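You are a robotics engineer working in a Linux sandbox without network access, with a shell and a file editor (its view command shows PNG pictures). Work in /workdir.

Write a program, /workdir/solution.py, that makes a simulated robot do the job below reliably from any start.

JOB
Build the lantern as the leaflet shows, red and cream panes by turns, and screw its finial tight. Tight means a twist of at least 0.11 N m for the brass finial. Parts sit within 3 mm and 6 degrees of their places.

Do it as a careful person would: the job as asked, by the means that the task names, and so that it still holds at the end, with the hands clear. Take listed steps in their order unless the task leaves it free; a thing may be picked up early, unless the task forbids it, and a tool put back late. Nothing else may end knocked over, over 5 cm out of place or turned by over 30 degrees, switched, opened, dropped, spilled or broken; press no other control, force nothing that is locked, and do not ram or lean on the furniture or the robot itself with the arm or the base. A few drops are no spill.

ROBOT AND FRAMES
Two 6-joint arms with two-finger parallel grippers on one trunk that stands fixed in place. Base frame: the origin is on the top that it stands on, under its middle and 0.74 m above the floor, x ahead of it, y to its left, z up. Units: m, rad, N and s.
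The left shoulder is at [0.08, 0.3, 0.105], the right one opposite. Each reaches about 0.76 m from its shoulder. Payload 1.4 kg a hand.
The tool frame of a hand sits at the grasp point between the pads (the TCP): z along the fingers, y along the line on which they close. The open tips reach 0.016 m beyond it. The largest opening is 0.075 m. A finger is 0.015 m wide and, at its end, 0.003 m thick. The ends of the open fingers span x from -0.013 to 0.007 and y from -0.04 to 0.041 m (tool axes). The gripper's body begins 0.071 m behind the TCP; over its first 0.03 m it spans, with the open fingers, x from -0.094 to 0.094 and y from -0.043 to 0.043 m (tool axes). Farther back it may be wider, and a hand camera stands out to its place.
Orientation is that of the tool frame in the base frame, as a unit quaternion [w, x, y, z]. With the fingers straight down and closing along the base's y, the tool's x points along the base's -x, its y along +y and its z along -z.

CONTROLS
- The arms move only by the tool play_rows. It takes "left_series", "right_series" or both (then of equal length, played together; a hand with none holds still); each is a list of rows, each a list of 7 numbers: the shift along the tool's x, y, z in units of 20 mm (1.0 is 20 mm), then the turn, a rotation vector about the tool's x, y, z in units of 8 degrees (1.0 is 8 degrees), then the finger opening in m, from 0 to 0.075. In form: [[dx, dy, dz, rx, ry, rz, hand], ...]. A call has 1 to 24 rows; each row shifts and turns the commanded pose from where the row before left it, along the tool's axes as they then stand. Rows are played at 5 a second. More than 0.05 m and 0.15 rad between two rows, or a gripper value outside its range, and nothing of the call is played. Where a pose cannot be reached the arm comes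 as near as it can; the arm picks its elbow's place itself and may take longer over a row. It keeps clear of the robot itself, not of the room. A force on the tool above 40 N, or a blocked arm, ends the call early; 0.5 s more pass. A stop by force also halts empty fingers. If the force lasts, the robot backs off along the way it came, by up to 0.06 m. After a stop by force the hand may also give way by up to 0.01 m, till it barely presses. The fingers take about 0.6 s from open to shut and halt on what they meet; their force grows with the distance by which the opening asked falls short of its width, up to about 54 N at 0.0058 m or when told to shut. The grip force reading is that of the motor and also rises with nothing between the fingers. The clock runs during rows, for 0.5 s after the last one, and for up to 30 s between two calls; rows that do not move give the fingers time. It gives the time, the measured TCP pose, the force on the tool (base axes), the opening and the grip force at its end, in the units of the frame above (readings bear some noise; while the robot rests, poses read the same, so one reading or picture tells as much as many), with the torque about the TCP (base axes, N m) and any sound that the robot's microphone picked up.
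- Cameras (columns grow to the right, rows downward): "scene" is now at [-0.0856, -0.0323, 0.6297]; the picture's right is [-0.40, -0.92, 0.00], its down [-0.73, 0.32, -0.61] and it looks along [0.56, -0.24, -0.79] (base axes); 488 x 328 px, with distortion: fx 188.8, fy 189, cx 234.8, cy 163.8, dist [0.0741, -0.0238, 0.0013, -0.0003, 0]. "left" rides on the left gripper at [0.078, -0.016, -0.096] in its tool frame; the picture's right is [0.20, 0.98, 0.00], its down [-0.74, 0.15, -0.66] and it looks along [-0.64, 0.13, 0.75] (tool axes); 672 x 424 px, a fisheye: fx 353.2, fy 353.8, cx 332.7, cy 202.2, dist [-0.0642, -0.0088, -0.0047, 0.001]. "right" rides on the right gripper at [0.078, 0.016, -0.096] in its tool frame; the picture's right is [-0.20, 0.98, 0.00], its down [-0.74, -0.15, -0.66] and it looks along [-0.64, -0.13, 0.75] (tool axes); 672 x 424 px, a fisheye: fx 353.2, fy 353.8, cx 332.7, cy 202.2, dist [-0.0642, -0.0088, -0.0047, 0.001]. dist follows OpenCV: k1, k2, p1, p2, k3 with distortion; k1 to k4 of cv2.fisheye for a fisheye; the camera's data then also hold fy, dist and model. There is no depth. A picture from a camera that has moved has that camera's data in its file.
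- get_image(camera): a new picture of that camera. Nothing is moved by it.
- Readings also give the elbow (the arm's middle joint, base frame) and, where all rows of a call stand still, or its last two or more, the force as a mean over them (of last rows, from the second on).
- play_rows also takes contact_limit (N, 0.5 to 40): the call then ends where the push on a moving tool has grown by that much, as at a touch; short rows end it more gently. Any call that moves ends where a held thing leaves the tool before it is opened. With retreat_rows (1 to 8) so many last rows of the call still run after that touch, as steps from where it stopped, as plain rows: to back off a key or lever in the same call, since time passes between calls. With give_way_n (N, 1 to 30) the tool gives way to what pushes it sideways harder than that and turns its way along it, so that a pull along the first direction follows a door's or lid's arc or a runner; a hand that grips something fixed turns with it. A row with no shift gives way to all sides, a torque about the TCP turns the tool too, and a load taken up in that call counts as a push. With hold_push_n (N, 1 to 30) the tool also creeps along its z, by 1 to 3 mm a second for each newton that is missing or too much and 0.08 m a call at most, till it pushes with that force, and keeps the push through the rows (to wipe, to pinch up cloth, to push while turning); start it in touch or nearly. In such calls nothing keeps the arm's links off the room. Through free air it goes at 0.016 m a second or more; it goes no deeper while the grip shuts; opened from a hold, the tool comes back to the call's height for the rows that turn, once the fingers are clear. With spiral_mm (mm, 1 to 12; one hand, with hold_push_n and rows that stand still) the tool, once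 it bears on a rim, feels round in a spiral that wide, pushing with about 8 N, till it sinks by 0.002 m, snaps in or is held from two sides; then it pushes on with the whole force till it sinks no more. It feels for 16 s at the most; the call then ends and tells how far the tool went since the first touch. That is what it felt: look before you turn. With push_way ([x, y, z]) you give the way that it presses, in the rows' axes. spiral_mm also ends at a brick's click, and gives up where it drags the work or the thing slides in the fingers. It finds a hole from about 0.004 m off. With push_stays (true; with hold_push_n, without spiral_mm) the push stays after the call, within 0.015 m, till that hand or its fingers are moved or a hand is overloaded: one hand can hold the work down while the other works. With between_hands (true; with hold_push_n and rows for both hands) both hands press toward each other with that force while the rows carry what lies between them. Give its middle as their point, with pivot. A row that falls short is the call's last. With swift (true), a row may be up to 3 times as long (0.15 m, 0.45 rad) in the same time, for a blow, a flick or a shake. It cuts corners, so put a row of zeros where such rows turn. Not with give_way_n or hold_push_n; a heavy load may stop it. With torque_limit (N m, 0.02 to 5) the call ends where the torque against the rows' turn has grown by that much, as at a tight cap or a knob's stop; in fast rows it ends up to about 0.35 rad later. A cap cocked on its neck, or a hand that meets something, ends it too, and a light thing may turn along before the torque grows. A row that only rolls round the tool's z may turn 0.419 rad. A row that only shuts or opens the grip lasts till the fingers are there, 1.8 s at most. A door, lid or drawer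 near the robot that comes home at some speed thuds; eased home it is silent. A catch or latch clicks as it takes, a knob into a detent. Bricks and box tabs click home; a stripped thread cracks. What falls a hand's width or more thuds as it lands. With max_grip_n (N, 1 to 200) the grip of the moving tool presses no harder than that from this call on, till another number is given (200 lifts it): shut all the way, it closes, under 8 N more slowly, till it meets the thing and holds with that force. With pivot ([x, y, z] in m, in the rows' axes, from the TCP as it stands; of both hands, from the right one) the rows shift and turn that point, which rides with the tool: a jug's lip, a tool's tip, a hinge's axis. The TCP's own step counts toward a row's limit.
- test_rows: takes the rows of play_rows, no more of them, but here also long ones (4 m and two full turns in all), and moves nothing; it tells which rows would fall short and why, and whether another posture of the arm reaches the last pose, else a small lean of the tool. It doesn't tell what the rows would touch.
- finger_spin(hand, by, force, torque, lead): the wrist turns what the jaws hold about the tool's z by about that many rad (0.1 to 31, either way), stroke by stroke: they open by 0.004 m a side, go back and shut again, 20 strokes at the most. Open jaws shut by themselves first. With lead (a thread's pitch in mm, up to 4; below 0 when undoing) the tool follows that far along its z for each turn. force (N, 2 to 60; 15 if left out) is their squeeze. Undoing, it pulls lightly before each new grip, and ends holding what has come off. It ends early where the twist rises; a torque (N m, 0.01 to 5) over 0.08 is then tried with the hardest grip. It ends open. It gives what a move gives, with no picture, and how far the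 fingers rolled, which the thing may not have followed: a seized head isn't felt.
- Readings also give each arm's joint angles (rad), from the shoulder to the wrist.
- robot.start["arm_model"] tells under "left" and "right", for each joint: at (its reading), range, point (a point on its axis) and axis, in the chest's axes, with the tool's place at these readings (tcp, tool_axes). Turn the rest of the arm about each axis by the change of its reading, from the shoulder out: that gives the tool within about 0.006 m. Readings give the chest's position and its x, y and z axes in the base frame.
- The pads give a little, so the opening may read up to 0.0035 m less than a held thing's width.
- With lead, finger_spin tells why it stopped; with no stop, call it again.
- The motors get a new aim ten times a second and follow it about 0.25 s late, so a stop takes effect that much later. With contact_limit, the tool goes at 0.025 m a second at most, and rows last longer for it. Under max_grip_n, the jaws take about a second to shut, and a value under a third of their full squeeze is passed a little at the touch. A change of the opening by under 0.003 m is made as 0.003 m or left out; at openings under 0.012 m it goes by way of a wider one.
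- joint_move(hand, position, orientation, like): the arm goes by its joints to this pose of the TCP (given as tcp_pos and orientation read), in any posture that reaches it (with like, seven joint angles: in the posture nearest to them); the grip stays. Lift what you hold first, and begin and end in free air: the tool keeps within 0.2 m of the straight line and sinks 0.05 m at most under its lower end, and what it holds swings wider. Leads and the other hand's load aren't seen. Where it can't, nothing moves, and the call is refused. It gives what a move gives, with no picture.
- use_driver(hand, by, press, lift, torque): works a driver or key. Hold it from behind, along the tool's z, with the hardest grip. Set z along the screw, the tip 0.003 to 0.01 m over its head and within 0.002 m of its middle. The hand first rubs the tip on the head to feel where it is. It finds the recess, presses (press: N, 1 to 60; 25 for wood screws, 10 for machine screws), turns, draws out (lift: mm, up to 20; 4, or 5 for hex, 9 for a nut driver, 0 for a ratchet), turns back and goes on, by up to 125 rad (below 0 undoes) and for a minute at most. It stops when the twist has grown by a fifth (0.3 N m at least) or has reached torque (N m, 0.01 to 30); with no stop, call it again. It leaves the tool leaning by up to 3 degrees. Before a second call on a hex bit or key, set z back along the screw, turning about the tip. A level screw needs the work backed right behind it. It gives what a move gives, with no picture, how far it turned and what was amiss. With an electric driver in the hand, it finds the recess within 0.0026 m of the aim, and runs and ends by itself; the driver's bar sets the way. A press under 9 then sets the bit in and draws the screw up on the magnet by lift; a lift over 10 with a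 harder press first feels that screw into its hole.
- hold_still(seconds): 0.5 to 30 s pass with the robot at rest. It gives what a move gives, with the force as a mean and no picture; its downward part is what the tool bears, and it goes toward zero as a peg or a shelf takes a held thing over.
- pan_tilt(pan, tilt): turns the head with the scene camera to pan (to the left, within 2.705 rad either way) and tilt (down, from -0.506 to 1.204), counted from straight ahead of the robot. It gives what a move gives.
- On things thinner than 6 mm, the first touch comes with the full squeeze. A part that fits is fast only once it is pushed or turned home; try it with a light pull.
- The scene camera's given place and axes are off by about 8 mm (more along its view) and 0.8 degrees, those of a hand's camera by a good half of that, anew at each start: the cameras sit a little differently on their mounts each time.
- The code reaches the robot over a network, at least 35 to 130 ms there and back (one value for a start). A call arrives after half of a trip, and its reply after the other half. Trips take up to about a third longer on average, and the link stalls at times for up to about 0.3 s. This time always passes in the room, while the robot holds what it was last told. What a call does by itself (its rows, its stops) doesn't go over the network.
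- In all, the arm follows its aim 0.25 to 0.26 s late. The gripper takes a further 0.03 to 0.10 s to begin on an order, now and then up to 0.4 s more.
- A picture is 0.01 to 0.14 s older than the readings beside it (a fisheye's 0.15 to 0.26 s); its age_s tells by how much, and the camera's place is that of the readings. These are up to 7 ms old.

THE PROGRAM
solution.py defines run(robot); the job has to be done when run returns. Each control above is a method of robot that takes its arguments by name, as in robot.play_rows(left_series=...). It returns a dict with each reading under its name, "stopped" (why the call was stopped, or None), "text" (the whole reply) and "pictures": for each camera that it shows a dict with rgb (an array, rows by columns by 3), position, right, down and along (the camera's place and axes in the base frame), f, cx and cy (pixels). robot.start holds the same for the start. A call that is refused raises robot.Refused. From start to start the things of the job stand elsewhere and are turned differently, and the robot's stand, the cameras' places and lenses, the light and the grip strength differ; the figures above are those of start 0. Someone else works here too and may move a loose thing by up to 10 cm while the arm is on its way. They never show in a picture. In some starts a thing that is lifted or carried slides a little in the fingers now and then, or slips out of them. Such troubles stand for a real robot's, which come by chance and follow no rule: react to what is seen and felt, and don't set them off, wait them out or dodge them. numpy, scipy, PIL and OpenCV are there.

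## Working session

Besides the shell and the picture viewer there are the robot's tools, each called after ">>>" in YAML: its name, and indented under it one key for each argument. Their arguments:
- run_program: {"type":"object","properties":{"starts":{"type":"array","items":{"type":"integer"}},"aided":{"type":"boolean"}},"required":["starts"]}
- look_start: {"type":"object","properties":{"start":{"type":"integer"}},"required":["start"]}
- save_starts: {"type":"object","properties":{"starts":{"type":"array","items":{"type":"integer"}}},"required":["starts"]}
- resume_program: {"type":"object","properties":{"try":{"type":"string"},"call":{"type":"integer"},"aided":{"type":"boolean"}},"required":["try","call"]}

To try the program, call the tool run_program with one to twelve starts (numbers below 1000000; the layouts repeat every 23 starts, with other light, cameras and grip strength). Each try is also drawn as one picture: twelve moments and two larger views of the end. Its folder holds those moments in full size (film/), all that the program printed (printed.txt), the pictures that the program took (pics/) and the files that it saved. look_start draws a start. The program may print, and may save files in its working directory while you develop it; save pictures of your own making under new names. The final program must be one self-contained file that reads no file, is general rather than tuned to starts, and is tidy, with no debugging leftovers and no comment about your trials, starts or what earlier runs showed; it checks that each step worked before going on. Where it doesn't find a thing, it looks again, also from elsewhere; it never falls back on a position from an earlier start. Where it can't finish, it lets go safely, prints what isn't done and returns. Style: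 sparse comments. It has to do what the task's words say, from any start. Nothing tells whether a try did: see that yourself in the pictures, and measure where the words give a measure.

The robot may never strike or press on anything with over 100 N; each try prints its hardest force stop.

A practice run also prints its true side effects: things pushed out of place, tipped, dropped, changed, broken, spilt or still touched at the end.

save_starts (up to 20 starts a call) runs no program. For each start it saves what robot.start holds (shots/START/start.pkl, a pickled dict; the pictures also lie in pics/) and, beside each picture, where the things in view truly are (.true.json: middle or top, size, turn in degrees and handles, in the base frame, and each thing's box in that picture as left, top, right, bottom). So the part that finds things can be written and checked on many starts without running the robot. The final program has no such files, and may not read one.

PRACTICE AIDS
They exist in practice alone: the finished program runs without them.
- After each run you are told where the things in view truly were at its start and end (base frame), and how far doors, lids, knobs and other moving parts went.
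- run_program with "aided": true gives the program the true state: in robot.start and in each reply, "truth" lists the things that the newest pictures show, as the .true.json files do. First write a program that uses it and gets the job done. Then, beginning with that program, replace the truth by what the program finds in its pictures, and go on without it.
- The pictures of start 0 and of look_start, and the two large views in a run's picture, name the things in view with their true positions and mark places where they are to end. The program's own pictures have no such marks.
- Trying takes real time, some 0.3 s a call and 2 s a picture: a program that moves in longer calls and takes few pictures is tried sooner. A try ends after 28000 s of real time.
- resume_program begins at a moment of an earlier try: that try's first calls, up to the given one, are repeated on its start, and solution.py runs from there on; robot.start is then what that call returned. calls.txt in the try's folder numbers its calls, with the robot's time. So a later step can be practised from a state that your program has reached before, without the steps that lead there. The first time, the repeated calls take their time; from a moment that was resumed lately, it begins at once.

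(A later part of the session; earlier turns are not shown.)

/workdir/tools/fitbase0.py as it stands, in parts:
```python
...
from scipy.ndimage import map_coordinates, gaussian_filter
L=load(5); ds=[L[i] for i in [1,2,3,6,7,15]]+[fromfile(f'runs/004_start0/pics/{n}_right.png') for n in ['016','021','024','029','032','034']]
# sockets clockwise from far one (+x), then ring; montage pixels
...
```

>>> run_program:
  starts: [202,74,76,77,84,95,97,99,107,236]

```text
start 202: the program ran to its end; ended at 2476 s after 1574 calls; force stops 0; side effects: none; picture: runs/080_start202/film.png
truly, at the start (base frame, m): lantern base middle [0.408, -0.223, 0.016], turned 122.0 degrees; electric candle middle [0.171, -0.154, 0.033], turned -121.0 degrees; lantern post middle [0.207, 0.069, 0.075], turned -90.0 degrees; red silk pane middle [0.227, -0.382, 0.069], turned -90.0 degrees; lantern post middle [0.207, 0.023, 0.075], turned -90.0 degrees; cream silk pane middle [0.362, -0.382, 0.069], turned -90.0 degrees; lantern post middle [0.207, -0.023, 0.075], turned -90.0 degrees; red silk pane middle [0.272, -0.382, 0.069], turned -90.0 degrees; lantern post middle [0.253, 0.069, 0.075], turned -90.0 degrees; cream silk pane middle [0.411, -0.382, 0.069], turned -90.0 degrees; lantern post middle [0.253, 0.023, 0.075], turned -90.0 degrees; red silk pane middle [0.317, -0.382, 0.069], turned -90.0 degrees; lantern post middle [0.253, -0.023, 0.075], turned -90.0 degrees; cream silk pane middle [0.452, -0.382, 0.069], turned -90.0 degrees; lantern roof middle [0.391, 0.025, 0.034], turned -97.0 degrees; model leg middle [0.367, 0.348, 0.033], turned -90.0 degrees
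truly, at the end (base frame, m): lantern base middle [0.317, -0.191, 0.016], turned 143.0 degrees; electric candle middle [0.317, -0.192, 0.051], turned -113.0 degrees; lantern post middle [0.314, -0.263, 0.092], turned -159.0 degrees; red silk pane middle [0.255, -0.185, 0.084], turned 83.0 degrees; lantern post middle [0.376, -0.235, 0.092], turned -141.0 degrees; cream silk pane middle [0.279, -0.241, 0.084], turned -37.0 degrees; lantern post middle [0.386, -0.161, 0.092], turned -142.0 degrees; red silk pane middle [0.344, -0.249, 0.085], turned 23.0 degrees; lantern post middle [0.251, -0.22, 0.092], turned -127.0 degrees; cream silk pane middle [0.292, -0.135, 0.084], turned 23.0 degrees; lantern post middle [0.26, -0.148, 0.092], turned -127.0 degrees; red silk pane middle [0.355, -0.142, 0.084], turned -37.0 degrees; lantern post middle [0.327, -0.119, 0.092], turned -127.0 degrees; cream silk pane middle [0.379, -0.2, 0.084], turned 83.0 degrees; lantern roof middle [0.311, -0.195, 0.197], turned -98.0 degrees; brass finial middle [0.315, -0.193, 0.241], turned -121.0 degrees
Setback: the base is not where it was.
Setback: the base is not where it was.
Setback: the base is not where it was.
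Setback: the base is not where it was.
Setback: the base is not where it was.
Setback: the base is not where it was.
Setback: the base is not where it was.
Setback: the base is not where it was.
Not done: the finial is tight, but the frame isn't seen to stand upright.

start 74: the program ran to its end; ended at 1688 s after 970 calls; force stops 0; side effects: none; picture: runs/080_start74/film.png
truly, at the start (base frame, m): lantern base middle [0.269, -0.208, 0.016], turned 74.0 degrees; electric candle middle [0.419, -0.281, 0.033], turned -138.0 degrees; lantern post middle [0.207, 0.069, 0.075], turned -90.0 degrees; red silk pane middle [0.227, -0.382, 0.069], turned -90.0 degrees; lantern post middle [0.207, 0.023, 0.075], turned -90.0 degrees; cream silk pane middle [0.362, -0.382, 0.069], turned -90.0 degrees; lantern post middle [0.207, -0.023, 0.075], turned -90.0 degrees; red silk pane middle [0.272, -0.382, 0.069], turned -90.0 degrees; lantern post middle [0.253, 0.069, 0.075], turned -90.0 degrees; cream silk pane middle [0.407, -0.382, 0.069], turned -90.0 degrees; lantern post middle [0.253, 0.023, 0.075], turned -90.0 degrees; red silk pane middle [0.317, -0.382, 0.069], turned -90.0 degrees; lantern post middle [0.253, -0.023, 0.075], turned -90.0 degrees; cream silk pane middle [0.452, -0.382, 0.069], turned -90.0 degrees; lantern roof middle [0.406, 0.029, 0.034], turned -86.0 degrees; brass finial middle [0.396, -0.481, 0.012], turned -38.0 degrees
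truly, at the end (base frame, m): lantern base middle [0.308, -0.195, 0.016], turned 84.0 degrees; electric candle middle [0.308, -0.195, 0.051], turned -99.0 degrees; lantern post middle [0.25, -0.152, 0.092], turned -110.0 degrees; red silk pane middle [0.246, -0.188, 0.084], turned 84.0 degrees; lantern post middle [0.316, -0.124, 0.092], turned -127.0 degrees; cream silk pane middle [0.271, -0.245, 0.084], turned -37.0 degrees; red silk pane middle [0.332, -0.253, 0.084], turned 23.0 degrees; lantern post middle [0.242, -0.224, 0.092], turned -127.0 degrees; cream silk pane middle [0.282, -0.138, 0.084], turned 24.0 degrees; lantern post middle [0.299, -0.267, 0.092], turned -109.0 degrees; lantern post middle [0.365, -0.238, 0.092], turned -154.0 degrees; cream silk pane middle [0.37, -0.203, 0.084], turned 83.0 degrees; lantern roof middle [0.307, -0.196, 0.187], turned -97.0 degrees; brass finial middle [0.307, -0.196, 0.232], turned -179.0 degrees; model leg middle [0.319, 0.348, 0.033], turned -90.0 degrees; model leg middle [0.271, 0.348, 0.033], turned -90.0 degrees
The lantern is built and its finial is tight.

start 76: the program ran to its end; ended at 1826 s after 1103 calls; force stops 0; side effects: none; picture: runs/080_start76/film.png
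truly, at the start (base frame, m): lantern base middle [0.36, -0.206, 0.016], turned 23.0 degrees; electric candle middle [0.148, -0.435, 0.033], turned 3.0 degrees; lantern post middle [0.207, 0.069, 0.075], turned -90.0 degrees; red silk pane middle [0.227, -0.382, 0.069], turned -90.0 degrees; lantern post middle [0.207, 0.023, 0.075], turned -90.0 degrees; cream silk pane middle [0.359, -0.382, 0.069], turned -90.0 degrees; lantern post middle [0.207, -0.023, 0.075], turned -90.0 degrees; red silk pane middle [0.272, -0.382, 0.069], turned -90.0 degrees; lantern post middle [0.253, 0.069, 0.075], turned -90.0 degrees; cream silk pane middle [0.407, -0.382, 0.069], turned -90.0 degrees; lantern post middle [0.253, 0.023, 0.075], turned -90.0 degrees; red silk pane middle [0.315, -0.382, 0.069], turned -90.0 degrees; lantern post middle [0.253, -0.023, 0.075], turned -90.0 degrees; cream silk pane middle [0.452, -0.382, 0.069], turned -90.0 degrees; lantern roof middle [0.365, 0.031, 0.034], turned -92.0 degrees; brass finial middle [0.277, -0.491, 0.012], turned -167.0 degrees
truly, at the end (base frame, m): lantern base middle [0.309, -0.195, 0.016], turned 24.0 degrees; electric candle middle [0.308, -0.195, 0.051], turned 102.0 degrees; lantern post middle [0.301, -0.267, 0.092], turned -142.0 degrees; red silk pane middle [0.246, -0.189, 0.084], turned 84.0 degrees; lantern post middle [0.367, -0.239, 0.092], turned -157.0 degrees; cream silk pane middle [0.272, -0.246, 0.084], turned -37.0 degrees; red silk pane middle [0.333, -0.253, 0.084], turned 24.0 degrees; lantern post middle [0.243, -0.225, 0.092], turned -123.0 degrees; cream silk pane middle [0.284, -0.139, 0.084], turned 24.0 degrees; lantern post middle [0.251, -0.153, 0.092], turned -82.0 degrees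; lantern post middle [0.317, -0.124, 0.092], turned -126.0 degrees; cream silk pane middle [0.37, -0.203, 0.084], turned 84.0 degrees; lantern roof middle [0.308, -0.196, 0.187], turned -97.0 degrees; brass finial middle [0.308, -0.196, 0.232], turned -179.0 degrees; model leg middle [0.319, 0.348, 0.033], turned -90.0 degrees; model leg middle [0.271, 0.348, 0.033], turned -90.0 degrees
The lantern is built and its finial is tight.

start 77: the program ran to its end; ended at 1655 s after 971 calls; force stops 0; side effects: none; picture: runs/080_start77/film.png
truly, at the start (base frame, m): lantern base middle [0.386, -0.192, 0.016], turned 71.0 degrees; electric candle middle [0.177, -0.303, 0.033], turned 80.0 degrees; lantern post middle [0.207, 0.069, 0.075], turned -90.0 degrees; red silk pane middle [0.227, -0.382, 0.069], turned -90.0 degrees; lantern post middle [0.207, 0.023, 0.075], turned -90.0 degrees; cream silk pane middle [0.362, -0.382, 0.069], turned -90.0 degrees; lantern post middle [0.207, -0.023, 0.075], turned -90.0 degrees; red silk pane middle [0.272, -0.382, 0.069], turned -90.0 degrees; lantern post middle [0.253, 0.069, 0.075], turned -90.0 degrees; cream silk pane middle [0.407, -0.382, 0.069], turned -90.0 degrees; lantern post middle [0.253, 0.023, 0.075], turned -90.0 degrees; red silk pane middle [0.317, -0.382, 0.069], turned -90.0 degrees; lantern post middle [0.253, -0.023, 0.075], turned -90.0 degrees; cream silk pane middle [0.452, -0.382, 0.069], turned -90.0 degrees; lantern roof middle [0.414, 0.037, 0.034], turned 11.0 degrees; brass finial middle [0.237, -0.494, 0.012], turned -103.0 degrees
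truly, at the end (base frame, m): lantern base middle [0.316, -0.196, 0.016], turned 83.0 degrees; electric candle middle [0.316, -0.196, 0.051], turned 89.0 degrees; lantern post middle [0.307, -0.268, 0.092], turned -158.0 degrees; red silk pane middle [0.254, -0.189, 0.084], turned 83.0 degrees; lantern post middle [0.373, -0.239, 0.092], turned -156.0 degrees; cream silk pane middle [0.278, -0.246, 0.084], turned -37.0 degrees; red silk pane middle [0.34, -0.254, 0.084], turned 23.0 degrees; lantern post middle [0.249, -0.224, 0.092], turned -127.0 degrees; cream silk pane middle [0.291, -0.139, 0.084], turned 22.0 degrees; lantern post middle [0.258, -0.153, 0.092], turned -127.0 degrees; red silk pane middle [0.353, -0.146, 0.084], turned -37.0 degrees; lantern post middle [0.325, -0.125, 0.092], turned -127.0 degrees; cream silk pane middle [0.378, -0.204, 0.084], turned 83.0 degrees; lantern roof middle [0.315, -0.197, 0.187], turned -37.0 degrees; brass finial middle [0.315, -0.197, 0.232], turned -136.0 degrees; model leg middle [0.319, 0.348, 0.033], turned -90.0 degrees
The lantern is built and its finial is tight.

start 84: the program ran to its end; ended at 1803 s after 1058 calls; force stops 0; side effects: none; picture: runs/080_start84/film.png
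truly, at the start (base frame, m): lantern base middle [0.258, -0.394, 0.016], turned -179.0 degrees; electric candle middle [0.075, -0.446, 0.033], turned -174.0 degrees; lantern post middle [0.157, -0.081, 0.075], turned -90.0 degrees; red silk pane middle [0.177, -0.532, 0.069], turned -90.0 degrees; lantern post middle [0.157, -0.127, 0.075], turned -90.0 degrees; cream silk pane middle [0.312, -0.532, 0.069], turned -90.0 degrees; lantern post middle [0.157, -0.173, 0.075], turned -90.0 degrees; red silk pane middle [0.222, -0.532, 0.069], turned -90.0 degrees; lantern post middle [0.203, -0.081, 0.075], turned -90.0 degrees; cream silk pane middle [0.357, -0.532, 0.069], turned -90.0 degrees; lantern post middle [0.203, -0.127, 0.075], turned -90.0 degrees; red silk pane middle [0.267, -0.532, 0.069], turned -90.0 degrees; lantern post middle [0.203, -0.173, 0.075], turned -90.0 degrees; cream silk pane middle [0.402, -0.532, 0.069], turned -90.0 degrees; lantern roof middle [0.354, -0.147, 0.034], turned 56.0 degrees; brass finial middle [0.382, -0.618, 0.012], turned -72.0 degrees
truly, at the end (base frame, m): lantern base middle [0.307, -0.361, 0.016], turned 166.0 degrees; electric candle middle [0.306, -0.361, 0.051], turned -112.0 degrees; lantern post middle [0.287, -0.292, 0.092], turned -163.0 degrees; red silk pane middle [0.247, -0.378, 0.084], turned -74.0 degrees; lantern post middle [0.357, -0.309, 0.092], turned -149.0 degrees; cream silk pane middle [0.262, -0.317, 0.084], turned 46.0 degrees; red silk pane middle [0.321, -0.3, 0.084], turned -15.0 degrees; lantern post middle [0.237, -0.343, 0.092], turned -162.0 degrees; cream silk pane middle [0.291, -0.421, 0.084], turned -14.0 degrees; lantern post middle [0.257, -0.413, 0.092], turned -155.0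 degrees; red silk pane middle [0.351, -0.404, 0.084], turned 46.0 degrees; lantern post middle [0.327, -0.43, 0.092], turned -149.0 degrees; lantern roof middle [0.307, -0.361, 0.187], turned -14.0 degrees; brass finial middle [0.307, -0.361, 0.232], turned -173.0 degrees; long apron middle [0.35, 0.383, 0.016], turned -90.0 degrees; stone plinth middle [0.235, 0.383, 0.008], turned -90.0 degrees
The lantern is built and its finial is tight.

start 95: the program ran to its end; ended at 1766 s after 1128 calls; force stops 0; side effects: none; picture: runs/080_start95/film.png
truly, at the start (base frame, m): lantern base middle [0.348, -0.185, 0.016], turned 87.0 degrees; electric candle middle [0.206, -0.153, 0.033], turned 88.0 degrees; lantern post middle [0.207, 0.069, 0.075], turned -90.0 degrees; red silk pane middle [0.227, -0.382, 0.069], turned -90.0 degrees; lantern post middle [0.207, 0.023, 0.075], turned -90.0 degrees; cream silk pane middle [0.362, -0.382, 0.069], turned -90.0 degrees; lantern post middle [0.207, -0.023, 0.075], turned -90.0 degrees; red silk pane middle [0.272, -0.382, 0.069], turned -90.0 degrees; lantern post middle [0.253, 0.069, 0.075], turned -90.0 degrees; cream silk pane middle [0.407, -0.382, 0.069], turned -90.0 degrees; lantern post middle [0.253, 0.023, 0.075], turned -90.0 degrees; red silk pane middle [0.317, -0.382, 0.069], turned -90.0 degrees; lantern post middle [0.253, -0.023, 0.075], turned -90.0 degrees; cream silk pane middle [0.452, -0.382, 0.069], turned -90.0 degrees; lantern roof middle [0.378, 0.026, 0.034], turned -91.0 degrees; brass finial middle [0.383, -0.504, 0.012], turned -41.0 degrees
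truly, at the end (base frame, m): lantern base middle [0.319, -0.197, 0.016], turned 82.0 degrees; electric candle middle [0.319, -0.197, 0.051], turned 65.0 degrees; lantern post middle [0.309, -0.268, 0.092], turned -155.0 degrees; red silk pane middle [0.258, -0.188, 0.084], turned 82.0 degrees; lantern post middle [0.376, -0.241, 0.092], turned -156.0 degrees; cream silk pane middle [0.281, -0.246, 0.084], turned -38.0 degrees; red silk pane middle [0.342, -0.255, 0.084], turned 22.0 degrees; lantern post middle [0.252, -0.224, 0.092], turned -129.0 degrees; cream silk pane middle [0.296, -0.139, 0.084], turned 22.0 degrees; lantern post middle [0.263, -0.153, 0.092], turned -127.0 degrees; lantern post middle [0.329, -0.126, 0.092], turned -128.0 degrees; cream silk pane middle [0.381, -0.206, 0.084], turned 83.0 degrees; lantern roof middle [0.319, -0.198, 0.187], turned -98.0 degrees; brass finial middle [0.319, -0.198, 0.232], turned 178.0 degrees; model leg middle [0.319, 0.348, 0.033], turned -90.0 degrees; model leg middle [0.271, 0.348, 0.033], turned -90.0 degrees
The lantern is built and its finial is tight.

start 97: the program ran to its end; ended at 2028 s after 1230 calls; force stops 0; side effects: none; picture: runs/080_start97/film.png
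truly, at the start (base frame, m): lantern base middle [0.269, -0.208, 0.016], turned 74.0 degrees; electric candle middle [0.419, -0.281, 0.033], turned -138.0 degrees; lantern post middle [0.207, 0.069, 0.075], turned -90.0 degrees; red silk pane middle [0.227, -0.382, 0.069], turned -90.0 degrees; lantern post middle [0.207, 0.023, 0.075], turned -90.0 degrees; cream silk pane middle [0.362, -0.382, 0.069], turned -90.0 degrees; lantern post middle [0.207, -0.023, 0.075], turned -90.0 degrees; red silk pane middle [0.272, -0.382, 0.069], turned -90.0 degrees; lantern post middle [0.253, 0.069, 0.075], turned -90.0 degrees; cream silk pane middle [0.407, -0.382, 0.069], turned -90.0 degrees; lantern post middle [0.253, 0.023, 0.075], turned -90.0 degrees; red silk pane middle [0.317, -0.382, 0.069], turned -90.0 degrees; lantern post middle [0.253, -0.023, 0.075], turned -90.0 degrees; cream silk pane middle [0.452, -0.382, 0.069], turned -90.0 degrees; lantern roof middle [0.406, 0.029, 0.034], turned -86.0 degrees; brass finial middle [0.396, -0.481, 0.012], turned -38.0 degrees
truly, at the end (base frame, m): lantern base middle [0.307, -0.196, 0.016], turned 83.0 degrees; electric candle middle [0.307, -0.197, 0.051], turned -99.0 degrees; lantern post middle [0.249, -0.153, 0.092], turned -111.0 degrees; red silk pane middle [0.245, -0.19, 0.084], turned 83.0 degrees; lantern post middle [0.315, -0.125, 0.092], turned -127.0 degrees; cream silk pane middle [0.27, -0.246, 0.084], turned -37.0 degrees; red silk pane middle [0.331, -0.254, 0.084], turned 23.0 degrees; lantern post middle [0.241, -0.225, 0.092], turned -127.0 degrees; cream silk pane middle [0.281, -0.14, 0.084], turned 23.0 degrees; lantern post middle [0.299, -0.268, 0.092], turned -109.0 degrees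; lantern post middle [0.365, -0.24, 0.092], turned -147.0 degrees; cream silk pane middle [0.369, -0.204, 0.084], turned 83.0 degrees; lantern roof middle [0.307, -0.197, 0.187], turned -97.0 degrees; brass finial middle [0.307, -0.197, 0.232], turned 179.0 degrees; model leg middle [0.319, 0.348, 0.033], turned -90.0 degrees; model leg middle [0.271, 0.348, 0.033], turned -90.0 degrees
Setback: the roof is not where it was.
The lantern is built and its finial is tight.

start 99: the program ran to its end; ended at 1785 s after 1024 calls; force stops 0; side effects: none; picture: runs/080_start99/film.png
truly, at the start (base frame, m): lantern base middle [0.36, -0.206, 0.016], turned 23.0 degrees; electric candle middle [0.148, -0.435, 0.033], turned 3.0 degrees; lantern post middle [0.207, 0.069, 0.075], turned -90.0 degrees; red silk pane middle [0.227, -0.382, 0.069], turned -90.0 degrees; lantern post middle [0.207, 0.023, 0.075], turned -90.0 degrees; cream silk pane middle [0.362, -0.382, 0.069], turned -90.0 degrees; lantern post middle [0.207, -0.023, 0.075], turned -90.0 degrees; red silk pane middle [0.272, -0.382, 0.069], turned -90.0 degrees; lantern post middle [0.253, 0.069, 0.075], turned -90.0 degrees; cream silk pane middle [0.407, -0.382, 0.069], turned -90.0 degrees; lantern post middle [0.253, 0.023, 0.075], turned -90.0 degrees; red silk pane middle [0.317, -0.382, 0.069], turned -90.0 degrees; lantern post middle [0.253, -0.023, 0.075], turned -90.0 degrees; cream silk pane middle [0.452, -0.382, 0.069], turned -90.0 degrees; lantern roof middle [0.365, 0.031, 0.034], turned -92.0 degrees; brass finial middle [0.277, -0.491, 0.012], turned -167.0 degrees
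truly, at the end (base frame, m): lantern base middle [0.31, -0.195, 0.016], turned 24.0 degrees; electric candle middle [0.31, -0.195, 0.051], turned 102.0 degrees; lantern post middle [0.251, -0.153, 0.092], turned -111.0 degrees; red silk pane middle [0.248, -0.189, 0.084], turned 83.0 degrees; lantern post middle [0.318, -0.124, 0.092], turned -126.0 degrees; cream silk pane middle [0.272, -0.245, 0.084], turned -37.0 degrees; red silk pane middle [0.334, -0.253, 0.084], turned 24.0 degrees; lantern post middle [0.244, -0.224, 0.092], turned -127.0 degrees; cream silk pane middle [0.284, -0.138, 0.084], turned 24.0 degrees; lantern post middle [0.302, -0.267, 0.092], turned -172.0 degrees; lantern post middle [0.368, -0.238, 0.092], turned -153.0 degrees; cream silk pane middle [0.372, -0.203, 0.084], turned 83.0 degrees; lantern roof middle [0.31, -0.196, 0.187], turned -97.0 degrees; brass finial middle [0.31, -0.195, 0.232], turned 178.0 degrees; model leg middle [0.319, 0.348, 0.033], turned -90.0 degrees; model leg middle [0.271, 0.348, 0.033], turned -90.0 degrees
The lantern is built and its finial is tight.

start 107: the program ran to its end; ended at 1934 s after 1158 calls; force stops 0; side effects: none; picture: runs/080_start107/film.png
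truly, at the start (base frame, m): lantern base middle [0.258, -0.394, 0.016], turned -179.0 degrees; electric candle middle [0.075, -0.446, 0.033], turned -174.0 degrees; lantern post middle [0.157, -0.081, 0.075], turned -90.0 degrees; red silk pane middle [0.177, -0.532, 0.069], turned -90.0 degrees; lantern post middle [0.157, -0.127, 0.075], turned -90.0 degrees; cream silk pane middle [0.312, -0.532, 0.069], turned -90.0 degrees; lantern post middle [0.157, -0.173, 0.075], turned -90.0 degrees; red silk pane middle [0.222, -0.532, 0.069], turned -90.0 degrees; lantern post middle [0.203, -0.081, 0.075], turned -90.0 degrees; cream silk pane middle [0.357, -0.532, 0.069], turned -90.0 degrees; lantern post middle [0.203, -0.127, 0.075], turned -90.0 degrees; red silk pane middle [0.267, -0.532, 0.069], turned -90.0 degrees; lantern post middle [0.203, -0.173, 0.075], turned -90.0 degrees; cream silk pane middle [0.402, -0.532, 0.069], turned -90.0 degrees; lantern roof middle [0.354, -0.147, 0.034], turned 56.0 degrees; brass finial middle [0.382, -0.618, 0.012], turned -72.0 degrees
truly, at the end (base frame, m): lantern base middle [0.309, -0.361, 0.016], turned 166.0 degrees; electric candle middle [0.309, -0.361, 0.051], turned -112.0 degrees; lantern post middle [0.288, -0.292, 0.092], turned -164.0 degrees; red silk pane middle [0.249, -0.379, 0.084], turned -74.0 degrees; lantern post middle [0.358, -0.309, 0.092], turned -148.0 degrees; cream silk pane middle [0.264, -0.318, 0.084], turned 46.0 degrees; red silk pane middle [0.323, -0.301, 0.084], turned -14.0 degrees; lantern post middle [0.238, -0.344, 0.092], turned -163.0 degrees; cream silk pane middle [0.293, -0.422, 0.084], turned -14.0 degrees; lantern post middle [0.259, -0.413, 0.092], turned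 -155.0 degrees; red silk pane middle [0.354, -0.404, 0.084], turned 47.0 degrees; lantern post middle [0.329, -0.43, 0.092], turned -147.0 degrees; lantern roof middle [0.308, -0.361, 0.187], turned -14.0 degrees; brass finial middle [0.308, -0.361, 0.232], turned -173.0 degrees; long apron middle [0.35, 0.383, 0.016], turned -90.0 degrees; long apron middle [0.4, 0.383, 0.016], turned -90.0 degrees
The lantern is built and its finial is tight.

start 236: the program ran to its end; ended at 1643 s after 987 calls; force stops 0; side effects: none; picture: runs/080_start236/film.png
truly, at the start (base frame, m): lantern base middle [0.407, -0.298, 0.016], turned 13.0 degrees; electric candle middle [0.083, -0.471, 0.033], turned -59.0 degrees; lantern post middle [0.207, -0.031, 0.075], turned -90.0 degrees; red silk pane middle [0.227, -0.482, 0.069], turned -90.0 degrees; lantern post middle [0.207, -0.077, 0.075], turned -90.0 degrees; cream silk pane middle [0.362, -0.482, 0.069], turned -90.0 degrees; lantern post middle [0.207, -0.123, 0.075], turned -90.0 degrees; red silk pane middle [0.272, -0.482, 0.069], turned -90.0 degrees; lantern post middle [0.253, -0.031, 0.075], turned -90.0 degrees; cream silk pane middle [0.407, -0.482, 0.069], turned -90.0 degrees; lantern post middle [0.253, -0.077, 0.075], turned -90.0 degrees; red silk pane middle [0.317, -0.482, 0.069], turned -90.0 degrees; lantern post middle [0.253, -0.123, 0.075], turned -90.0 degrees; cream silk pane middle [0.452, -0.482, 0.069], turned -90.0 degrees; lantern roof middle [0.392, -0.078, 0.034], turned -84.0 degrees; brass finial middle [0.398, -0.599, 0.012], turned -79.0 degrees
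truly, at the end (base frame, m): lantern base middle [0.32, -0.297, 0.016], turned 1.0 degrees; electric candle middle [0.32, -0.296, 0.051], turned 33.0 degrees; lantern post middle [0.282, -0.236, 0.092], turned -133.0 degrees; red silk pane middle [0.265, -0.268, 0.084], turned 61.0 degrees; lantern post middle [0.354, -0.234, 0.092], turned -133.0 degrees; cream silk pane middle [0.266, -0.329, 0.084], turned -59.0 degrees; red silk pane middle [0.321, -0.359, 0.084], turned 1.0 degrees; lantern post middle [0.248, -0.299, 0.092], turned -131.0 degrees; cream silk pane middle [0.318, -0.234, 0.084], turned 1.0 degrees; lantern post middle [0.285, -0.36, 0.092], turned -134.0 degrees; lantern post middle [0.357, -0.359, 0.092], turned -132.0 degrees; cream silk pane middle [0.374, -0.328, 0.084], turned 61.0 degrees; lantern roof middle [0.32, -0.298, 0.187], turned -119.0 degrees; brass finial middle [0.32, -0.298, 0.232], turned 158.0 degrees; model leg middle [0.319, 0.248, 0.033], turned -90.0 degrees; model leg middle [0.271, 0.248, 0.033], turned -90.0 degrees
The lantern is built and its finial is tight.
```

```bash
cd /workdir; ls runs/080_start202/pics | grep png | sed 's/_right.png//' | sort -n | tr '\n' ' '; echo; grep -n "joint_move\|finger_spin\|hold_still" runs/080_start202/calls.txt | awk '{print $2,$4}' | tr '\n' ';' | tail -c 1500
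```

```text
000 000_left.png 000_scene.png 010 012 015 017 020 022 024 027 029 031 034 036 038 041 044 046 049 051 056 059 061 064 066 069 071 075 077 080 082 084 087 090 092 095 097 100 104 111 115 119 126 147 149 157 160 162 181 185 189 193 196 204 219 222 226 230 232 238 258 261 266 269 273 279 295 297 304 307 310 321 343 345 350 353 357 364 380 383 391 394 398 407 427 430 435 442 453 473 476 481 488 497 514 517 523 529 546 565 568 575 580 591 619 622 629 636 644 684 687 692 699 709 728 730 733 736 738 741 743 745 747 751 754 758 763 832 842 894 908 949 957 1013 1019 1071 1073 1079 1093 1094 1097 1103 1106 1108 1126_left.png 1129_left.png 1135 1137 1139 1142 1145 1147 1149 1151 1154_left.png 1157_left.png 1164 1166 1169 1171 1173 1177 1180 1182 1184 1186 1188 1191_left.png 1194_left.png 1201 1203 1205 1208 1212 1214 1216 1218 1220 1223_left.png 1226_left.png 1233 1235 1237 1239 1241 1245 1248 1250 1252 1254 1256 1259_left.png 1262_left.png 1269 1271 1274 1276 1278 1281 1283 1286 1288 1290 1293_left.png 1296_left.png 1298_left.png 1305 1307 1309 1312 1314 1316 1318 1320 1323_left.png 1326_left.png 1334 1336 1338 1340 1342 1345 1348 1350 1352 1354 1356 1359_left.png 1362_left.png 1364_left.png 1366_left.png 1372_left.png 1376_left.png 1380 1385 1388 1392 1401 1415 1420 1424 1465 1493 1523 1555 1585 1622 1641 
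0.8 joint_move;5.4 joint_move;75.6 joint_move;166.8 joint_move;187.6 joint_move;213.5 joint_move;228.7 joint_move;253.1 joint_move;271.7 joint_move;299.3 joint_move;314.7 joint_move;343.4 joint_move;365.6 joint_move;391.3 joint_move;407.3 joint_move;440.8 joint_move;467.5 joint_move;495.9 joint_move;522.6 joint_move;557.2 joint_move;586.2 joint_move;630.8 joint_move;654.3 joint_move;693.8 joint_move;718.9 joint_move;763.8 joint_move;784.0 joint_move;832.2 joint_move;860.4 joint_move;918.1 joint_move;940.9 joint_move;1016.0 joint_move;1041.0 joint_move;1099.9 joint_move;1149.7 joint_move;1194.4 joint_move;1244.9 joint_move;1293.7 joint_move;1326.0 joint_move;1342.0 joint_move;1372.9 joint_move;1440.3 joint_move;1530.9 joint_move;1601.9 joint_move;1689.6 joint_move;1770.6 joint_move;1825.5 joint_move;1904.7 joint_move;1922.2 joint_move;1945.5 joint_move;1976.7 joint_move;2054.4 joint_move;2123.1 joint_move;2194.2 joint_move;2269.2 joint_move;2338.9 joint_move;2430.7 joint_move;2433.6 joint_move;2445.6 joint_move;
```

View /workdir/runs/080_start202/film.png

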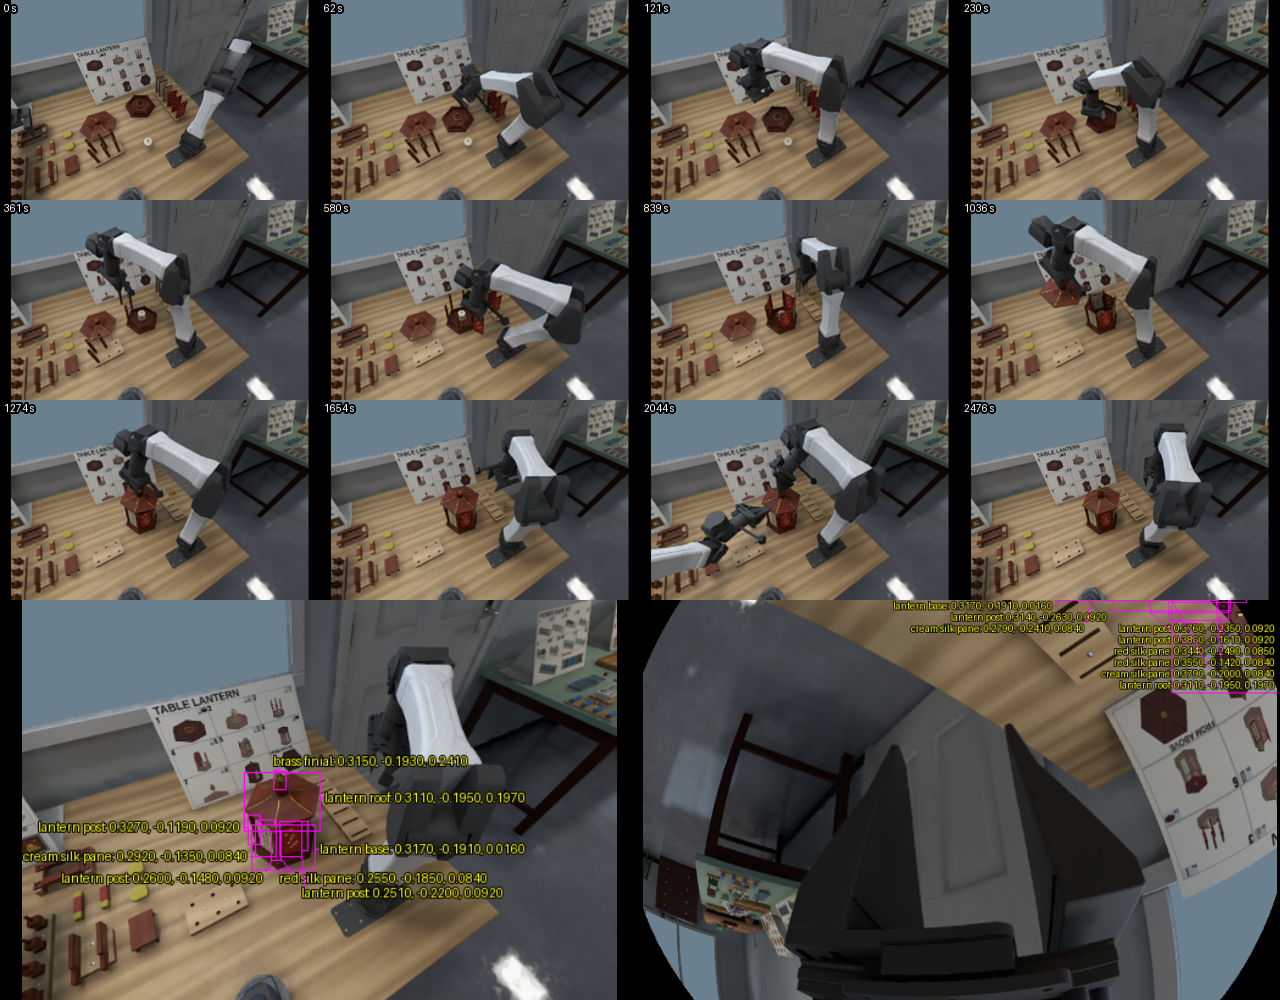

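```bash
cd /workdir; ls src; cat src/z_run.py; grep -n "def " src/i_build.py src/j*.py src/k*.py 2>/dev/null
```

```text
a_geom.py
b_vision.py
c_models.py
d_arm.py
e_find.py
f_plan.py
g_work.py
h_hand.py
i_build.py
j_finial.py
k_job.py
z_run.py


def run(robot):
    job = Job(robot)
    job.persevere()
    job.stand_down()
    job.report()
src/i_build.py:12:    def __init__(self, robot):
src/i_build.py:17:    def reach(self, part, grasp=None):
src/i_build.py:21:    def leaned(self, part):
src/i_build.py:28:    def resting(self, part):
src/i_build.py:33:    def hold_for(self, part, target):
src/i_build.py:36:    def best_hold(self, part, target):
src/i_build.py:42:    def see(self, part, spread):
src/i_build.py:55:    def see_rack(self, pic):
src/i_build.py:61:    def see_lantern(self, pic):
src/i_build.py:68:    def see_roof(self, pic):
src/i_build.py:74:    def see_host(self, host, pic):
src/i_build.py:78:    def see_held(self, pic, least=0.0):
src/i_build.py:95:    def approach(self, part, g, grasp):
src/i_build.py:107:    def take(self, part, g, grasp):
src/i_build.py:124:    def lift(self, way):
src/i_build.py:131:    def free_spots(self, part, poses_at):
src/i_build.py:144:    def upright_spots(self, part):
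src/i_build.py:148:    def square(self):
src/i_build.py:179:    def let_go(self, t, host=None):
src/i_build.py:193:    def lift_hand(self):
src/i_build.py:196:    def set_down(self, t):
src/i_build.py:214:    def put_away(self):
src/i_build.py:220:    def over(self, seat, host, height, aside=ORIGIN):
src/i_build.py:224:    def look(self, host):
src/i_build.py:232:    def bring(self, seat, host):
src/i_build.py:253:    def on_stud(self):
src/i_build.py:263:    def tap(self, seat, host, search):
src/i_build.py:269:        def rim():
src/i_build.py:272:        def foot():
src/i_build.py:275:        def aim(aside):
src/i_build.py:279:        def goes_home():
src/i_build.py:312:    def put(self, seat, host):
src/i_build.py:334:    def stations(self, part):
src/i_build.py:352:    def learn_left_arm(self, roof, choice):
src/i_build.py:374:    def hand_over(self, pane, target):
src/i_build.py:392:    def pass_to_left(self, t, tool):
src/i_build.py:417:    def restand(self, part, target):
src/i_build.py:420:        def onward(k):
src/i_build.py:427:        def strain_of(choice):
src/i_build.py:447:    def fetch(self, part, target):
src/i_build.py:456:    def handy_place(self):
src/i_build.py:458:        def pinch_strain(t):
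src/i_build.py:472:    def draw_base_near(self):
src/i_build.py:483:    def install(self, part, seat):
src/i_build.py:494:    def next_of(self, parts, seat):
src/i_build.py:504:    def near_to_far(self, seats):
src/i_build.py:507:    def fill(self, parts, seats):
src/i_build.py:513:    def check_posts(self, pics):
src/i_build.py:523:    def slants(self):
src/i_build.py:545:    def straighten_panes(self):
src/i_build.py:556:    def check_roof(self):
src/i_build.py:562:    def build_frame(self):
src/j_finial.py:10:    def __init__(self, robot):
src/j_finial.py:14:    def steady_roof(self):
src/j_finial.py:35:    def see_finial(self):
src/j_finial.py:44:    def round_finial(self, yaw):
src/j_finial.py:48:    def swing_to(self, yaw, **options):
src/j_finial.py:53:    def stroke(self, start, end, pace):
src/j_finial.py:67:    def screw_finial(self):
src/j_finial.py:84:    def fit_finial(self):
src/j_finial.py:98:    def right_frame(self):
src/k_job.py:6:    def __init__(self, robot):
src/k_job.py:11:    def regain(self):
src/k_job.py:34:    def work(self):
src/k_job.py:44:    def persevere(self, patience=8):
src/k_job.py:59:    def stand_down(self):
src/k_job.py:78:    def report(self):
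```

```bash
cd /workdir; python3 /tmp/t14.py 80 202 758 1140 /tmp/v1.png 4 .5; cat src/k_job.py; sed -n 255,372p src/i_build.py; sed -n 478,600p src/i_build.py; cat src/j_finial.py
```

```text
# ---------------------------------------------------------------- the whole job

class Job(Fitter):
    def __init__(self, robot):
        super().__init__(robot)
        self.mishaps = (Trouble, robot.Refused, ValueError, LookupError)
        self.surveyed = False

    def regain(self):
        """After a mishap, lifts the hand and looks where the loose parts are now."""
        self.arm.sync()
        with contextlib.suppress(Lost):
            self.check_grip()
        self.lift_hand()
        if self.left_holds is None:
            self.withdraw_left()
        if not self.surveyed:
            return
        if self.held is None:
            self.open_to(OPEN)
        table = TableMap(self.look_round())
        self.check_grip()
        if self.held is not self.base:
            self.locate(self.base, table)
            if self.roof.host is None:
                self.check_posts(table.pics)
        for part in self.parts:
            in_rack = part.name == "post" and lean(part.pose) < 20 * DEG
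            if part not in (self.held, self.base) and (part.astray or part.host is None and not in_rack):
                self.locate(part, table)

    def work(self):
        """Takes the job up wherever it stands."""
        if not self.surveyed:
            self.survey()
            self.surveyed = True
        self.build_frame()
        if not self.tight:
            self.fit_finial()
        self.right_frame()

    def persevere(self, patience=8):
        """Works on through setbacks, until so many have come in a row with nothing gained."""
        most, setbacks = -1, 0
        while setbacks < patience:
            try:
                if setbacks:
                    self.regain()
                else:
                    self.rise()
                return self.work()
            except self.mishaps as mishap:
                print(f"Setback: {mishap}.")
                setbacks = 1 if len(self.built()) > most else setbacks + 1
                most = max(most, len(self.built()))

    def stand_down(self):
        """Puts down what is still held, and takes both hands away."""
        with contextlib.suppress(*self.mishaps):
            self.check_grip()
            if self.held is not None:
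                self.put_away()
        with contextlib.suppress(*self.mishaps):
            if self.held is not None:
                self.arm.lower(ORIGIN, 0.02)
                self.let_go(self.arm.tool @ self.in_hand)
        with contextlib.suppress(*self.mishaps):
            if self.left_holds in self.panes:
                self.other.lower(ORIGIN, 0.03)
            self.withdraw_left()
        with contextlib.suppress(*self.mishaps):
            if self.surveyed:
                aside = bearing_from("right", self.base.pose[:3, 3]) / DEG - 60
                self.travel(reaching("right", 0.22, aside, 0.22, 0, 19))

    def report(self):
        loose = collections.Counter(p.name for p in self.parts if p.host in (None, self.rack) and p is not self.base)
        if self.upright:
            print("The lantern is built and its finial is tight.")
        elif self.tight:
            print("Not done: the finial is tight, but the frame isn't seen to stand upright.")
        elif self.surveyed:
            print("Not done:", *(f"{count} x {name} not fitted," for name, count in loose.items()), "finial not tight.")
        else:
            print("Not done: the parts were not all found, so nothing is built.")
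        self.arm.relax()
        self.arm.play([], rest=2)
        pic = self.look(self.roof)[0]
        spread = between_pads(self.in_hand, 0.2 * DEG)
        f = fit(between_fingers(pic), FINIAL, pic.tool @ self.in_hand, spread, WIDE, self.solids())
        foot = (inv(self.roof.pose) @ f.pose)[:3, 3]
        return foot[2] < STUD_TOP - 0.0015 and length(foot[:2]) < 0.007

    def tap(self, seat, host, search):
        """Taps the part on its seat a few times, each at the likeliest place; true once it has sunk in."""
        arm, part, grasp = self.arm, self.held, self.grasp
        across = unit(self.over(seat, host, 0)[:3, 1] * [1, 1, 0])
        axes = np.array([across, np.cross(Z, across)])

        def rim():
            return placed(seat, host)[:3, 3] + Z * grasp.depth

        def foot():
            return apply(arm.tool, self.in_hand[:3, 3]) - rim()

        def aim(aside):
            goal = rim() + aside + 0.0035 * arm.arc(rim())
            return arm.steer(self.in_hand[:3, 3], goal, np.r_[search.play / 2, 1.6 * MM])

        def goes_home():
            if part is self.finial:
                arm.lower(self.in_hand[:3, 3], rim()[2] - 0.003)
                return self.on_stud()
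            arm.slide(self.over(seat, host, -0.001 - grasp.depth, foot() * [1, 1, 0]), step=0.002, pace=0.08, rest=0)
            arm.lower(self.in_hand[:3, 3], rim()[2] - grasp.depth - 0.003)
            return foot()[2] < -0.55 * grasp.depth

        arm.sync()
        for count in range(5):
            aside = search.best() @ axes
            arm.slide(self.over(seat, host, 0.004 if count else 0.006, aside), pace=0.15, rest=0)
            if part is self.roof:
                arm.settle(self.over(seat, host, 0.0035, aside))
            if count == 0:
                aim(aside)
                arm.play([], rest=2)
                if self.look(host)[1] > 0.004:
                    return False
            self.check_grip()
            if not aim(aside) and length(foot()[:2] - aside[:2]) > 0.002:
                return False
            here = foot()
            if arm.lower(self.in_hand[:3, 3], rim()[2] - min(0.005, 0.6 * grasp.depth)) and length(foot()[:2]) < 0.007:
                self.check_grip()
                if goes_home():
                    return True
                arm.slide(self.over(seat, host, 0.002, foot() * [1, 1, 0]), step=0.002, pace=0.15, rest=0)
            elif foot()[2] > 0.0025 and part.name == "pane":
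                return False
            search.missed(axes @ (here - arm.arc(rim()) * here[2]))
        return False

    def put(self, seat, host):
        """Brings what the hand holds into its seat on a host."""
        arm, part, grip = self.arm, self.held, None
        for _ in range(7):
            turned_seat = self.bring(seat, host)
            again = self.in_hand is grip
            if not again:
                grip, search = self.in_hand, Search(self.grasp.play)
            before, sunk, self.unsure = arm.tool, False, True
            try:
                sunk = self.tap(turned_seat, host, search)
                self.unsure = again or search.taps < 5
            finally:
                if not sunk:
                    arm.slide(shifted(arm.tool, Z * 0.003), pace=0.15, rest=0)
                    arm.slide(before, pace=0.15, rest=0)
            if sunk:
                self.check_grip()
                self.let_go(turned_seat, host)
                return self.see_host(host, arm.picture())
        raise Trouble(f"the {part.name} doesn't go in")

    def stations(self, part):
        """(cost, pose) choices of where a part may be put down."""
        if part.name == "post":
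            holes = [self.post_rack.pose @ t for t in POST_PLACES]
            spots = [(0, t) for t in holes if all(length(gap(t, p.pose)[:3]) > 0.012 for p in self.known(part))]
        else:
            spots = [] if self.held is part and self.grasp is EDGEWISE else self.upright_spots(part)
        if part in (self.base, self.roof):
            return spots + ([(0, level(part.pose))] if part.pose[2, 3] < 0.01 else [])
        spots += [(cost + 3, t) for cost, t in self.free_spots(
            part, lambda p, around: [lying(part.model, p, around + a * DEG) for a in (-80, 80)])]
        if part is self.finial:
            # The hand has to keep from under the eave, and the left arm will reach for the roof from its side.
            offs = [(t - self.base.pose)[:2, 3] for _, t in spots]
            return [(cost + 200 * max(0.0, 0.2 - length(off)) + 60 * max(0.0, off[1]), t)
                    for (cost, t), off in zip(spots, offs)]
        return spots

    def learn_left_arm(self, roof, choice):
        """Learns the left arm's errors from how the lantern looks on a way to its eave; gives the pinch at its end."""
        self.open_to(OPEN)
        self.travel(reaching("right", 0.25, bearing_from("right", self.base.pose[:3, 3]) / DEG - 55, 0.2, 0, 15))
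        with self.left_hand() as arm:
            ways = ways_to_pinch(Room(arm, self.solids(*self.built()), None, OPEN), roof)
            if not ways:
                raise Trouble("the left hand can't get at the lantern")
            *way, pinch = ways[choice % len(ways)][1]
            arm.grip(OPEN)
            pics, seen = [arm.picture(18)], []
            for tool in way:
                self.travel(tool)
                pic = arm.picture(10)
                f = hunt(pic, self.lantern(), self.base.pose, pic.pose, UNKNOWN_ARM / (3 if seen else 1))
                if f.seen < 120 or f.match < 0.36:
                    raise Lost(self.base)
                pics, seen = pics + [pic], seen + [(pic, f)]
                place, = calibrate(arm, [seen], camera_on_hand("left", pics))
                arm.origin = level(self.base.pose) @ inv(place) @ arm.origin
        return pinch
                self.take(self.base, g, GRASPS["base"])
        if self.held is self.base:
            self.set_down(target)
            self.see(self.base, ON_TABLE)

    def install(self, part, seat):
        target = self.base.pose @ seat
        if part is self.roof and self.held is None:
            g = self.best_hold(part, target)
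            self.open_to(OPEN)
            self.travel(shifted(target @ self.reach(part).turn(target, g)[1] @ g, Z * 0.016))
            self.see_lantern(self.arm.picture())
        if self.held is None:
            self.fetch(part, target)
        self.put(seat, self.base)

    def next_of(self, parts, seat):
        """One that can be taken as it stands comes first, since that leaves more room round one that has fallen."""
        loose = [p for p in parts if p.host is not self.base]
        if self.held in loose:
            return self.held
        if self.held is not None:
            self.put_away()
        handy = (p for p in loose if self.hold_for(p, self.base.pose @ seat) is not None)
        return next(handy, max(loose, key=lambda p: lean(p.pose) > 20 * DEG))

    def near_to_far(self, seats):
        return sorted(seats, key=lambda t: radius_from("right", (self.base.pose @ t)[:3, 3]))

    def fill(self, parts, seats):
        """Puts those of some like parts that are still loose into the seats that are still empty."""
        for seat in seats:
            if not any(p.host is self.base and length(gap(p.place, seat)[:3]) < 0.01 for p in parts):
                self.install(self.next_of(parts, seat), seat)

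    def check_posts(self, pics):
        """Posts that have been knocked count as loose again; true if all still stand."""
        for post in self.posts:
            t = knocked(pics, post.pose, self.solids(post)) if post.host is self.base else None
            if t is not None:
                match, fitted = refine(pics, POST, t, self.solids(post))
                post.leave(fitted if match > 0.45 else t)
                post.astray = match <= 0.45
        return all(post.host is self.base for post in self.posts)

    def slants(self):
        """How far each pane leans in its slot, as seen from above the others."""
        angles, votes, pics = np.arange(-5, 5.1, 0.25) * DEG, {pane: [] for pane in self.panes}, []
        self.open_to(GRASPS["pane"].opening)
        above = [way_out(self.arm, pane.pose @ self.best_hold(pane, pane.pose))[-1] for pane in self.panes]
        for tool in sorted(above, key=lambda t: self.arm.motors(t)[0][5]):
            self.travel(tool)
            pic = self.arm.picture()
            self.see_lantern(pic)
            pics.append(pic)
            for pane in self.panes:
                poses = [pane.pose @ pose(r=rot(Y * a)) for a in angles]
                scores = sweep(pic, pane.model, poses, 1.5, self.solids(pane), tag=SILK)
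                if scores.max() > 0.55 and length((tool - pane.pose)[:2, 3]) > 0.03:
                    votes[pane].append(angles[scores.argmax()])
        if not self.check_posts(pics):
            raise Trouble("a post has been knocked")
        for pane in self.panes:
            if not votes[pane]:
                raise Lost(pane)
        return [np.median(votes[pane]) for pane in self.panes]

    def straighten_panes(self):
        for _ in range(8):
            leaning = [pane for pane, slant in zip(self.panes, self.slants()) if abs(slant) > 1.4 * DEG]
            if not leaning:
                return
            for pane in leaning:
                self.approach(pane, self.best_hold(pane, pane.pose), GRASPS["pane"])
                self.arm.grip(0, max_grip_n=10, rest=8)
                self.held = pane
                self.let_go(pane.place, self.base)

    def check_roof(self):
        self.see_roof(self.arm.picture())
        if self.roof.place[2, 3] > ROOF_Z + 0.0028 or lean(self.roof.place) > 1.6 * DEG:
            self.roof.leave(self.roof.pose)
            raise Trouble("the roof doesn't sit flat")

    def build_frame(self):
        if self.roof.host is None and self.held is None and self.roof.pose[2, 3] > 0.1:
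            self.fetch(self.roof, self.roof.pose)
            self.put_away()
        if self.held is not None and self.grasp is not GRASPS[self.held.name]:
            self.put_away()
        self.fill([self.candle], [pose(Z * FLOOR)])
        if not any(p.host is self.base for p in self.posts) and self.held in (None, self.base):
            self.draw_base_near()
        self.fill(self.posts, self.near_to_far(map(socket_place, range(6)))[::-1])
        for model, slots in ((RED, (0, 2, 4)), (CREAM, (1, 3, 5))):
            self.fill([p for p in self.panes if p.model is model], self.near_to_far(map(slot_place, slots)))
        if self.roof.host is None:
            if self.held is None:
                self.straighten_panes()
            self.fill([self.roof], [pose(Z * ROOF_Z)])
            self.check_roof()


# ---------------------------------------------------------------- the finial

TURNING = hold(0.02, 44, 0.005)
THREAD, TIGHT = 0.0065, 0.21


class Fitter(Builder):
    def __init__(self, robot):
        super().__init__(robot)
        self.tight, self.upright, self.pinches_tried = False, False, itertools.count()

    def steady_roof(self):
        """The frame sways, so the left hand holds the roof by its eave while the finial is turned."""
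        self.roof.leave(same_turn(pose(Z * ROOF_Z), self.roof.place), self.base)
        pinch = self.learn_left_arm(self.roof.pose, next(self.pinches_tried))
        with self.left_hand() as arm:
            self.open_to(0.024)
            arm.sync()
            for back in (0.02, 0.0, -0.003):
                arm.slide(backed(pinch, back), step=0.004, pace=0.15, rest=0)
                arm.settle(backed(pinch, back))
                arm.play([], rest=2)
                f = fit(arm.picture(), self.lantern(), self.base.pose, NEARBY, WIDE)
                arm.origin = self.base.pose @ inv(f.pose) @ arm.origin
                if back > 0:
                    continue
                if 0.002 < arm.grip(0, max_grip_n=50, rest=6) < 0.008:
                    self.left_holds = self.roof
                    return
                arm.grip(0.024)
        raise Trouble("the left hand gets no hold of the roof")

    def see_finial(self):
        """How far the finial stands above the hub."""
        pic = self.arm.picture()
        self.see_roof(pic)
        f = fit(pic, FINIAL, self.finial.pose, np.r_[0.5 * MM, 0.5 * MM, 2 * MM, [0.3 * DEG] * 3], WIDE)
        if f.match > 0.35:
            self.finial.leave(pose(Z * max(HUB_TOP, (inv(self.roof.pose) @ f.pose)[2, 3])), self.roof)
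        return self.finial.place[2, 3] - HUB_TOP

    def round_finial(self, yaw):
        p = apply(self.base.pose, Z * (ROOF_Z + 0.001 + self.finial.place[2, 3]))
        return flat(p[0], p[1], bearing_from("right", p) + yaw * DEG, p[2]) @ TURNING

    def swing_to(self, yaw, **options):
        now = wrap(heading(self.arm.tool[:3, 2]) - heading(self.round_finial(0)[:3, 2])) / DEG
        yaws = np.linspace(now, yaw, 2 + int(abs(yaw - now) / 4.5))[1:]
        return self.arm.follow([self.arm.motors(self.round_finial(y))[0] for y in yaws], rest=0, **options)

    def stroke(self, start, end, pace):
        """Turns the finial by one swing of the wrist; true where the twist stops it."""
        arm = self.arm
        self.swing_to(start)
        arm.steer(ORIGIN, self.round_finial(start)[:3, 3], [MM, 1.5 * MM, 1.5 * MM])
        held = abs(arm.grip(0, max_grip_n=28, rest=5) - 2 * FINIAL_R) < 0.004
        halted = held and not self.swing_to(end, pace=pace, torque_limit=TIGHT)
        stopped = halted and "torque" in (arm.reply["stopped"] or "")
        arm.relax()
        arm.grip(0.042, rest=3)
        if not held:
            raise Lost(self.finial)
        return stopped

    def screw_finial(self):
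        self.open_to(0.042)
        self.travel(self.round_finial(30))
        stops = 0
        for n in range(48):
            if stops or n % 4 == 0:
                self.arm.sync()
                left = self.see_finial()
            if stops and left > 0.001:
                self.stroke(-40, 52, 0.5)
                stops = 0
            stops = stops + 1 if self.stroke(54, -42, 1.0 if left > 0.0018 else 0.5) else 0
            if stops == 2:
                self.tight = True
                return self.lift_hand()
        raise Trouble("the finial doesn't come tight")

    def fit_finial(self):
        finial, seat = self.finial, pose(Z * (HUB_TOP + THREAD))
        loose, target = finial.host is None and self.held is None, self.roof.pose @ seat
        if loose and self.hold_for(finial, target) is None:
            self.withdraw_left()
            self.restand(finial, target)
        if self.left_holds is None:
            self.steady_roof()
        if loose:
            self.fetch(finial, target)
        if finial.host is None:
            self.put(seat, self.roof)
        self.screw_finial()

    def right_frame(self):
        """Lets the roof go and checks that it stands over the base; a frame that leans is led back by the finial."""
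        arm, middle = self.arm, self.round_finial(30)
        self.withdraw_left()
        for _ in range(3):
            self.travel(shifted(middle, Z * 0.036))
            pic = arm.picture()
            f = hunt(pic, ROOF, self.roof.pose, self.roof.pose, ON_TABLE, self.covers(pic, *self.built()))
            off = (f.pose - self.base.pose)[:3, 3] * [1, 1, 0]
            self.upright = f.match > 0.35 and length(off) < 0.009
            if self.upright or f.match < 0.45:
                return
            arm.sync()
            arm.grip(0.06)
            arm.slide(shifted(middle, off), step=0.004, pace=0.2)
            arm.grip(0, max_grip_n=15, rest=8)
            arm.slide(middle, step=0.002, pace=0.1)
            arm.relax()
            arm.grip(0.06, rest=6)
            self.lift_hand()
```

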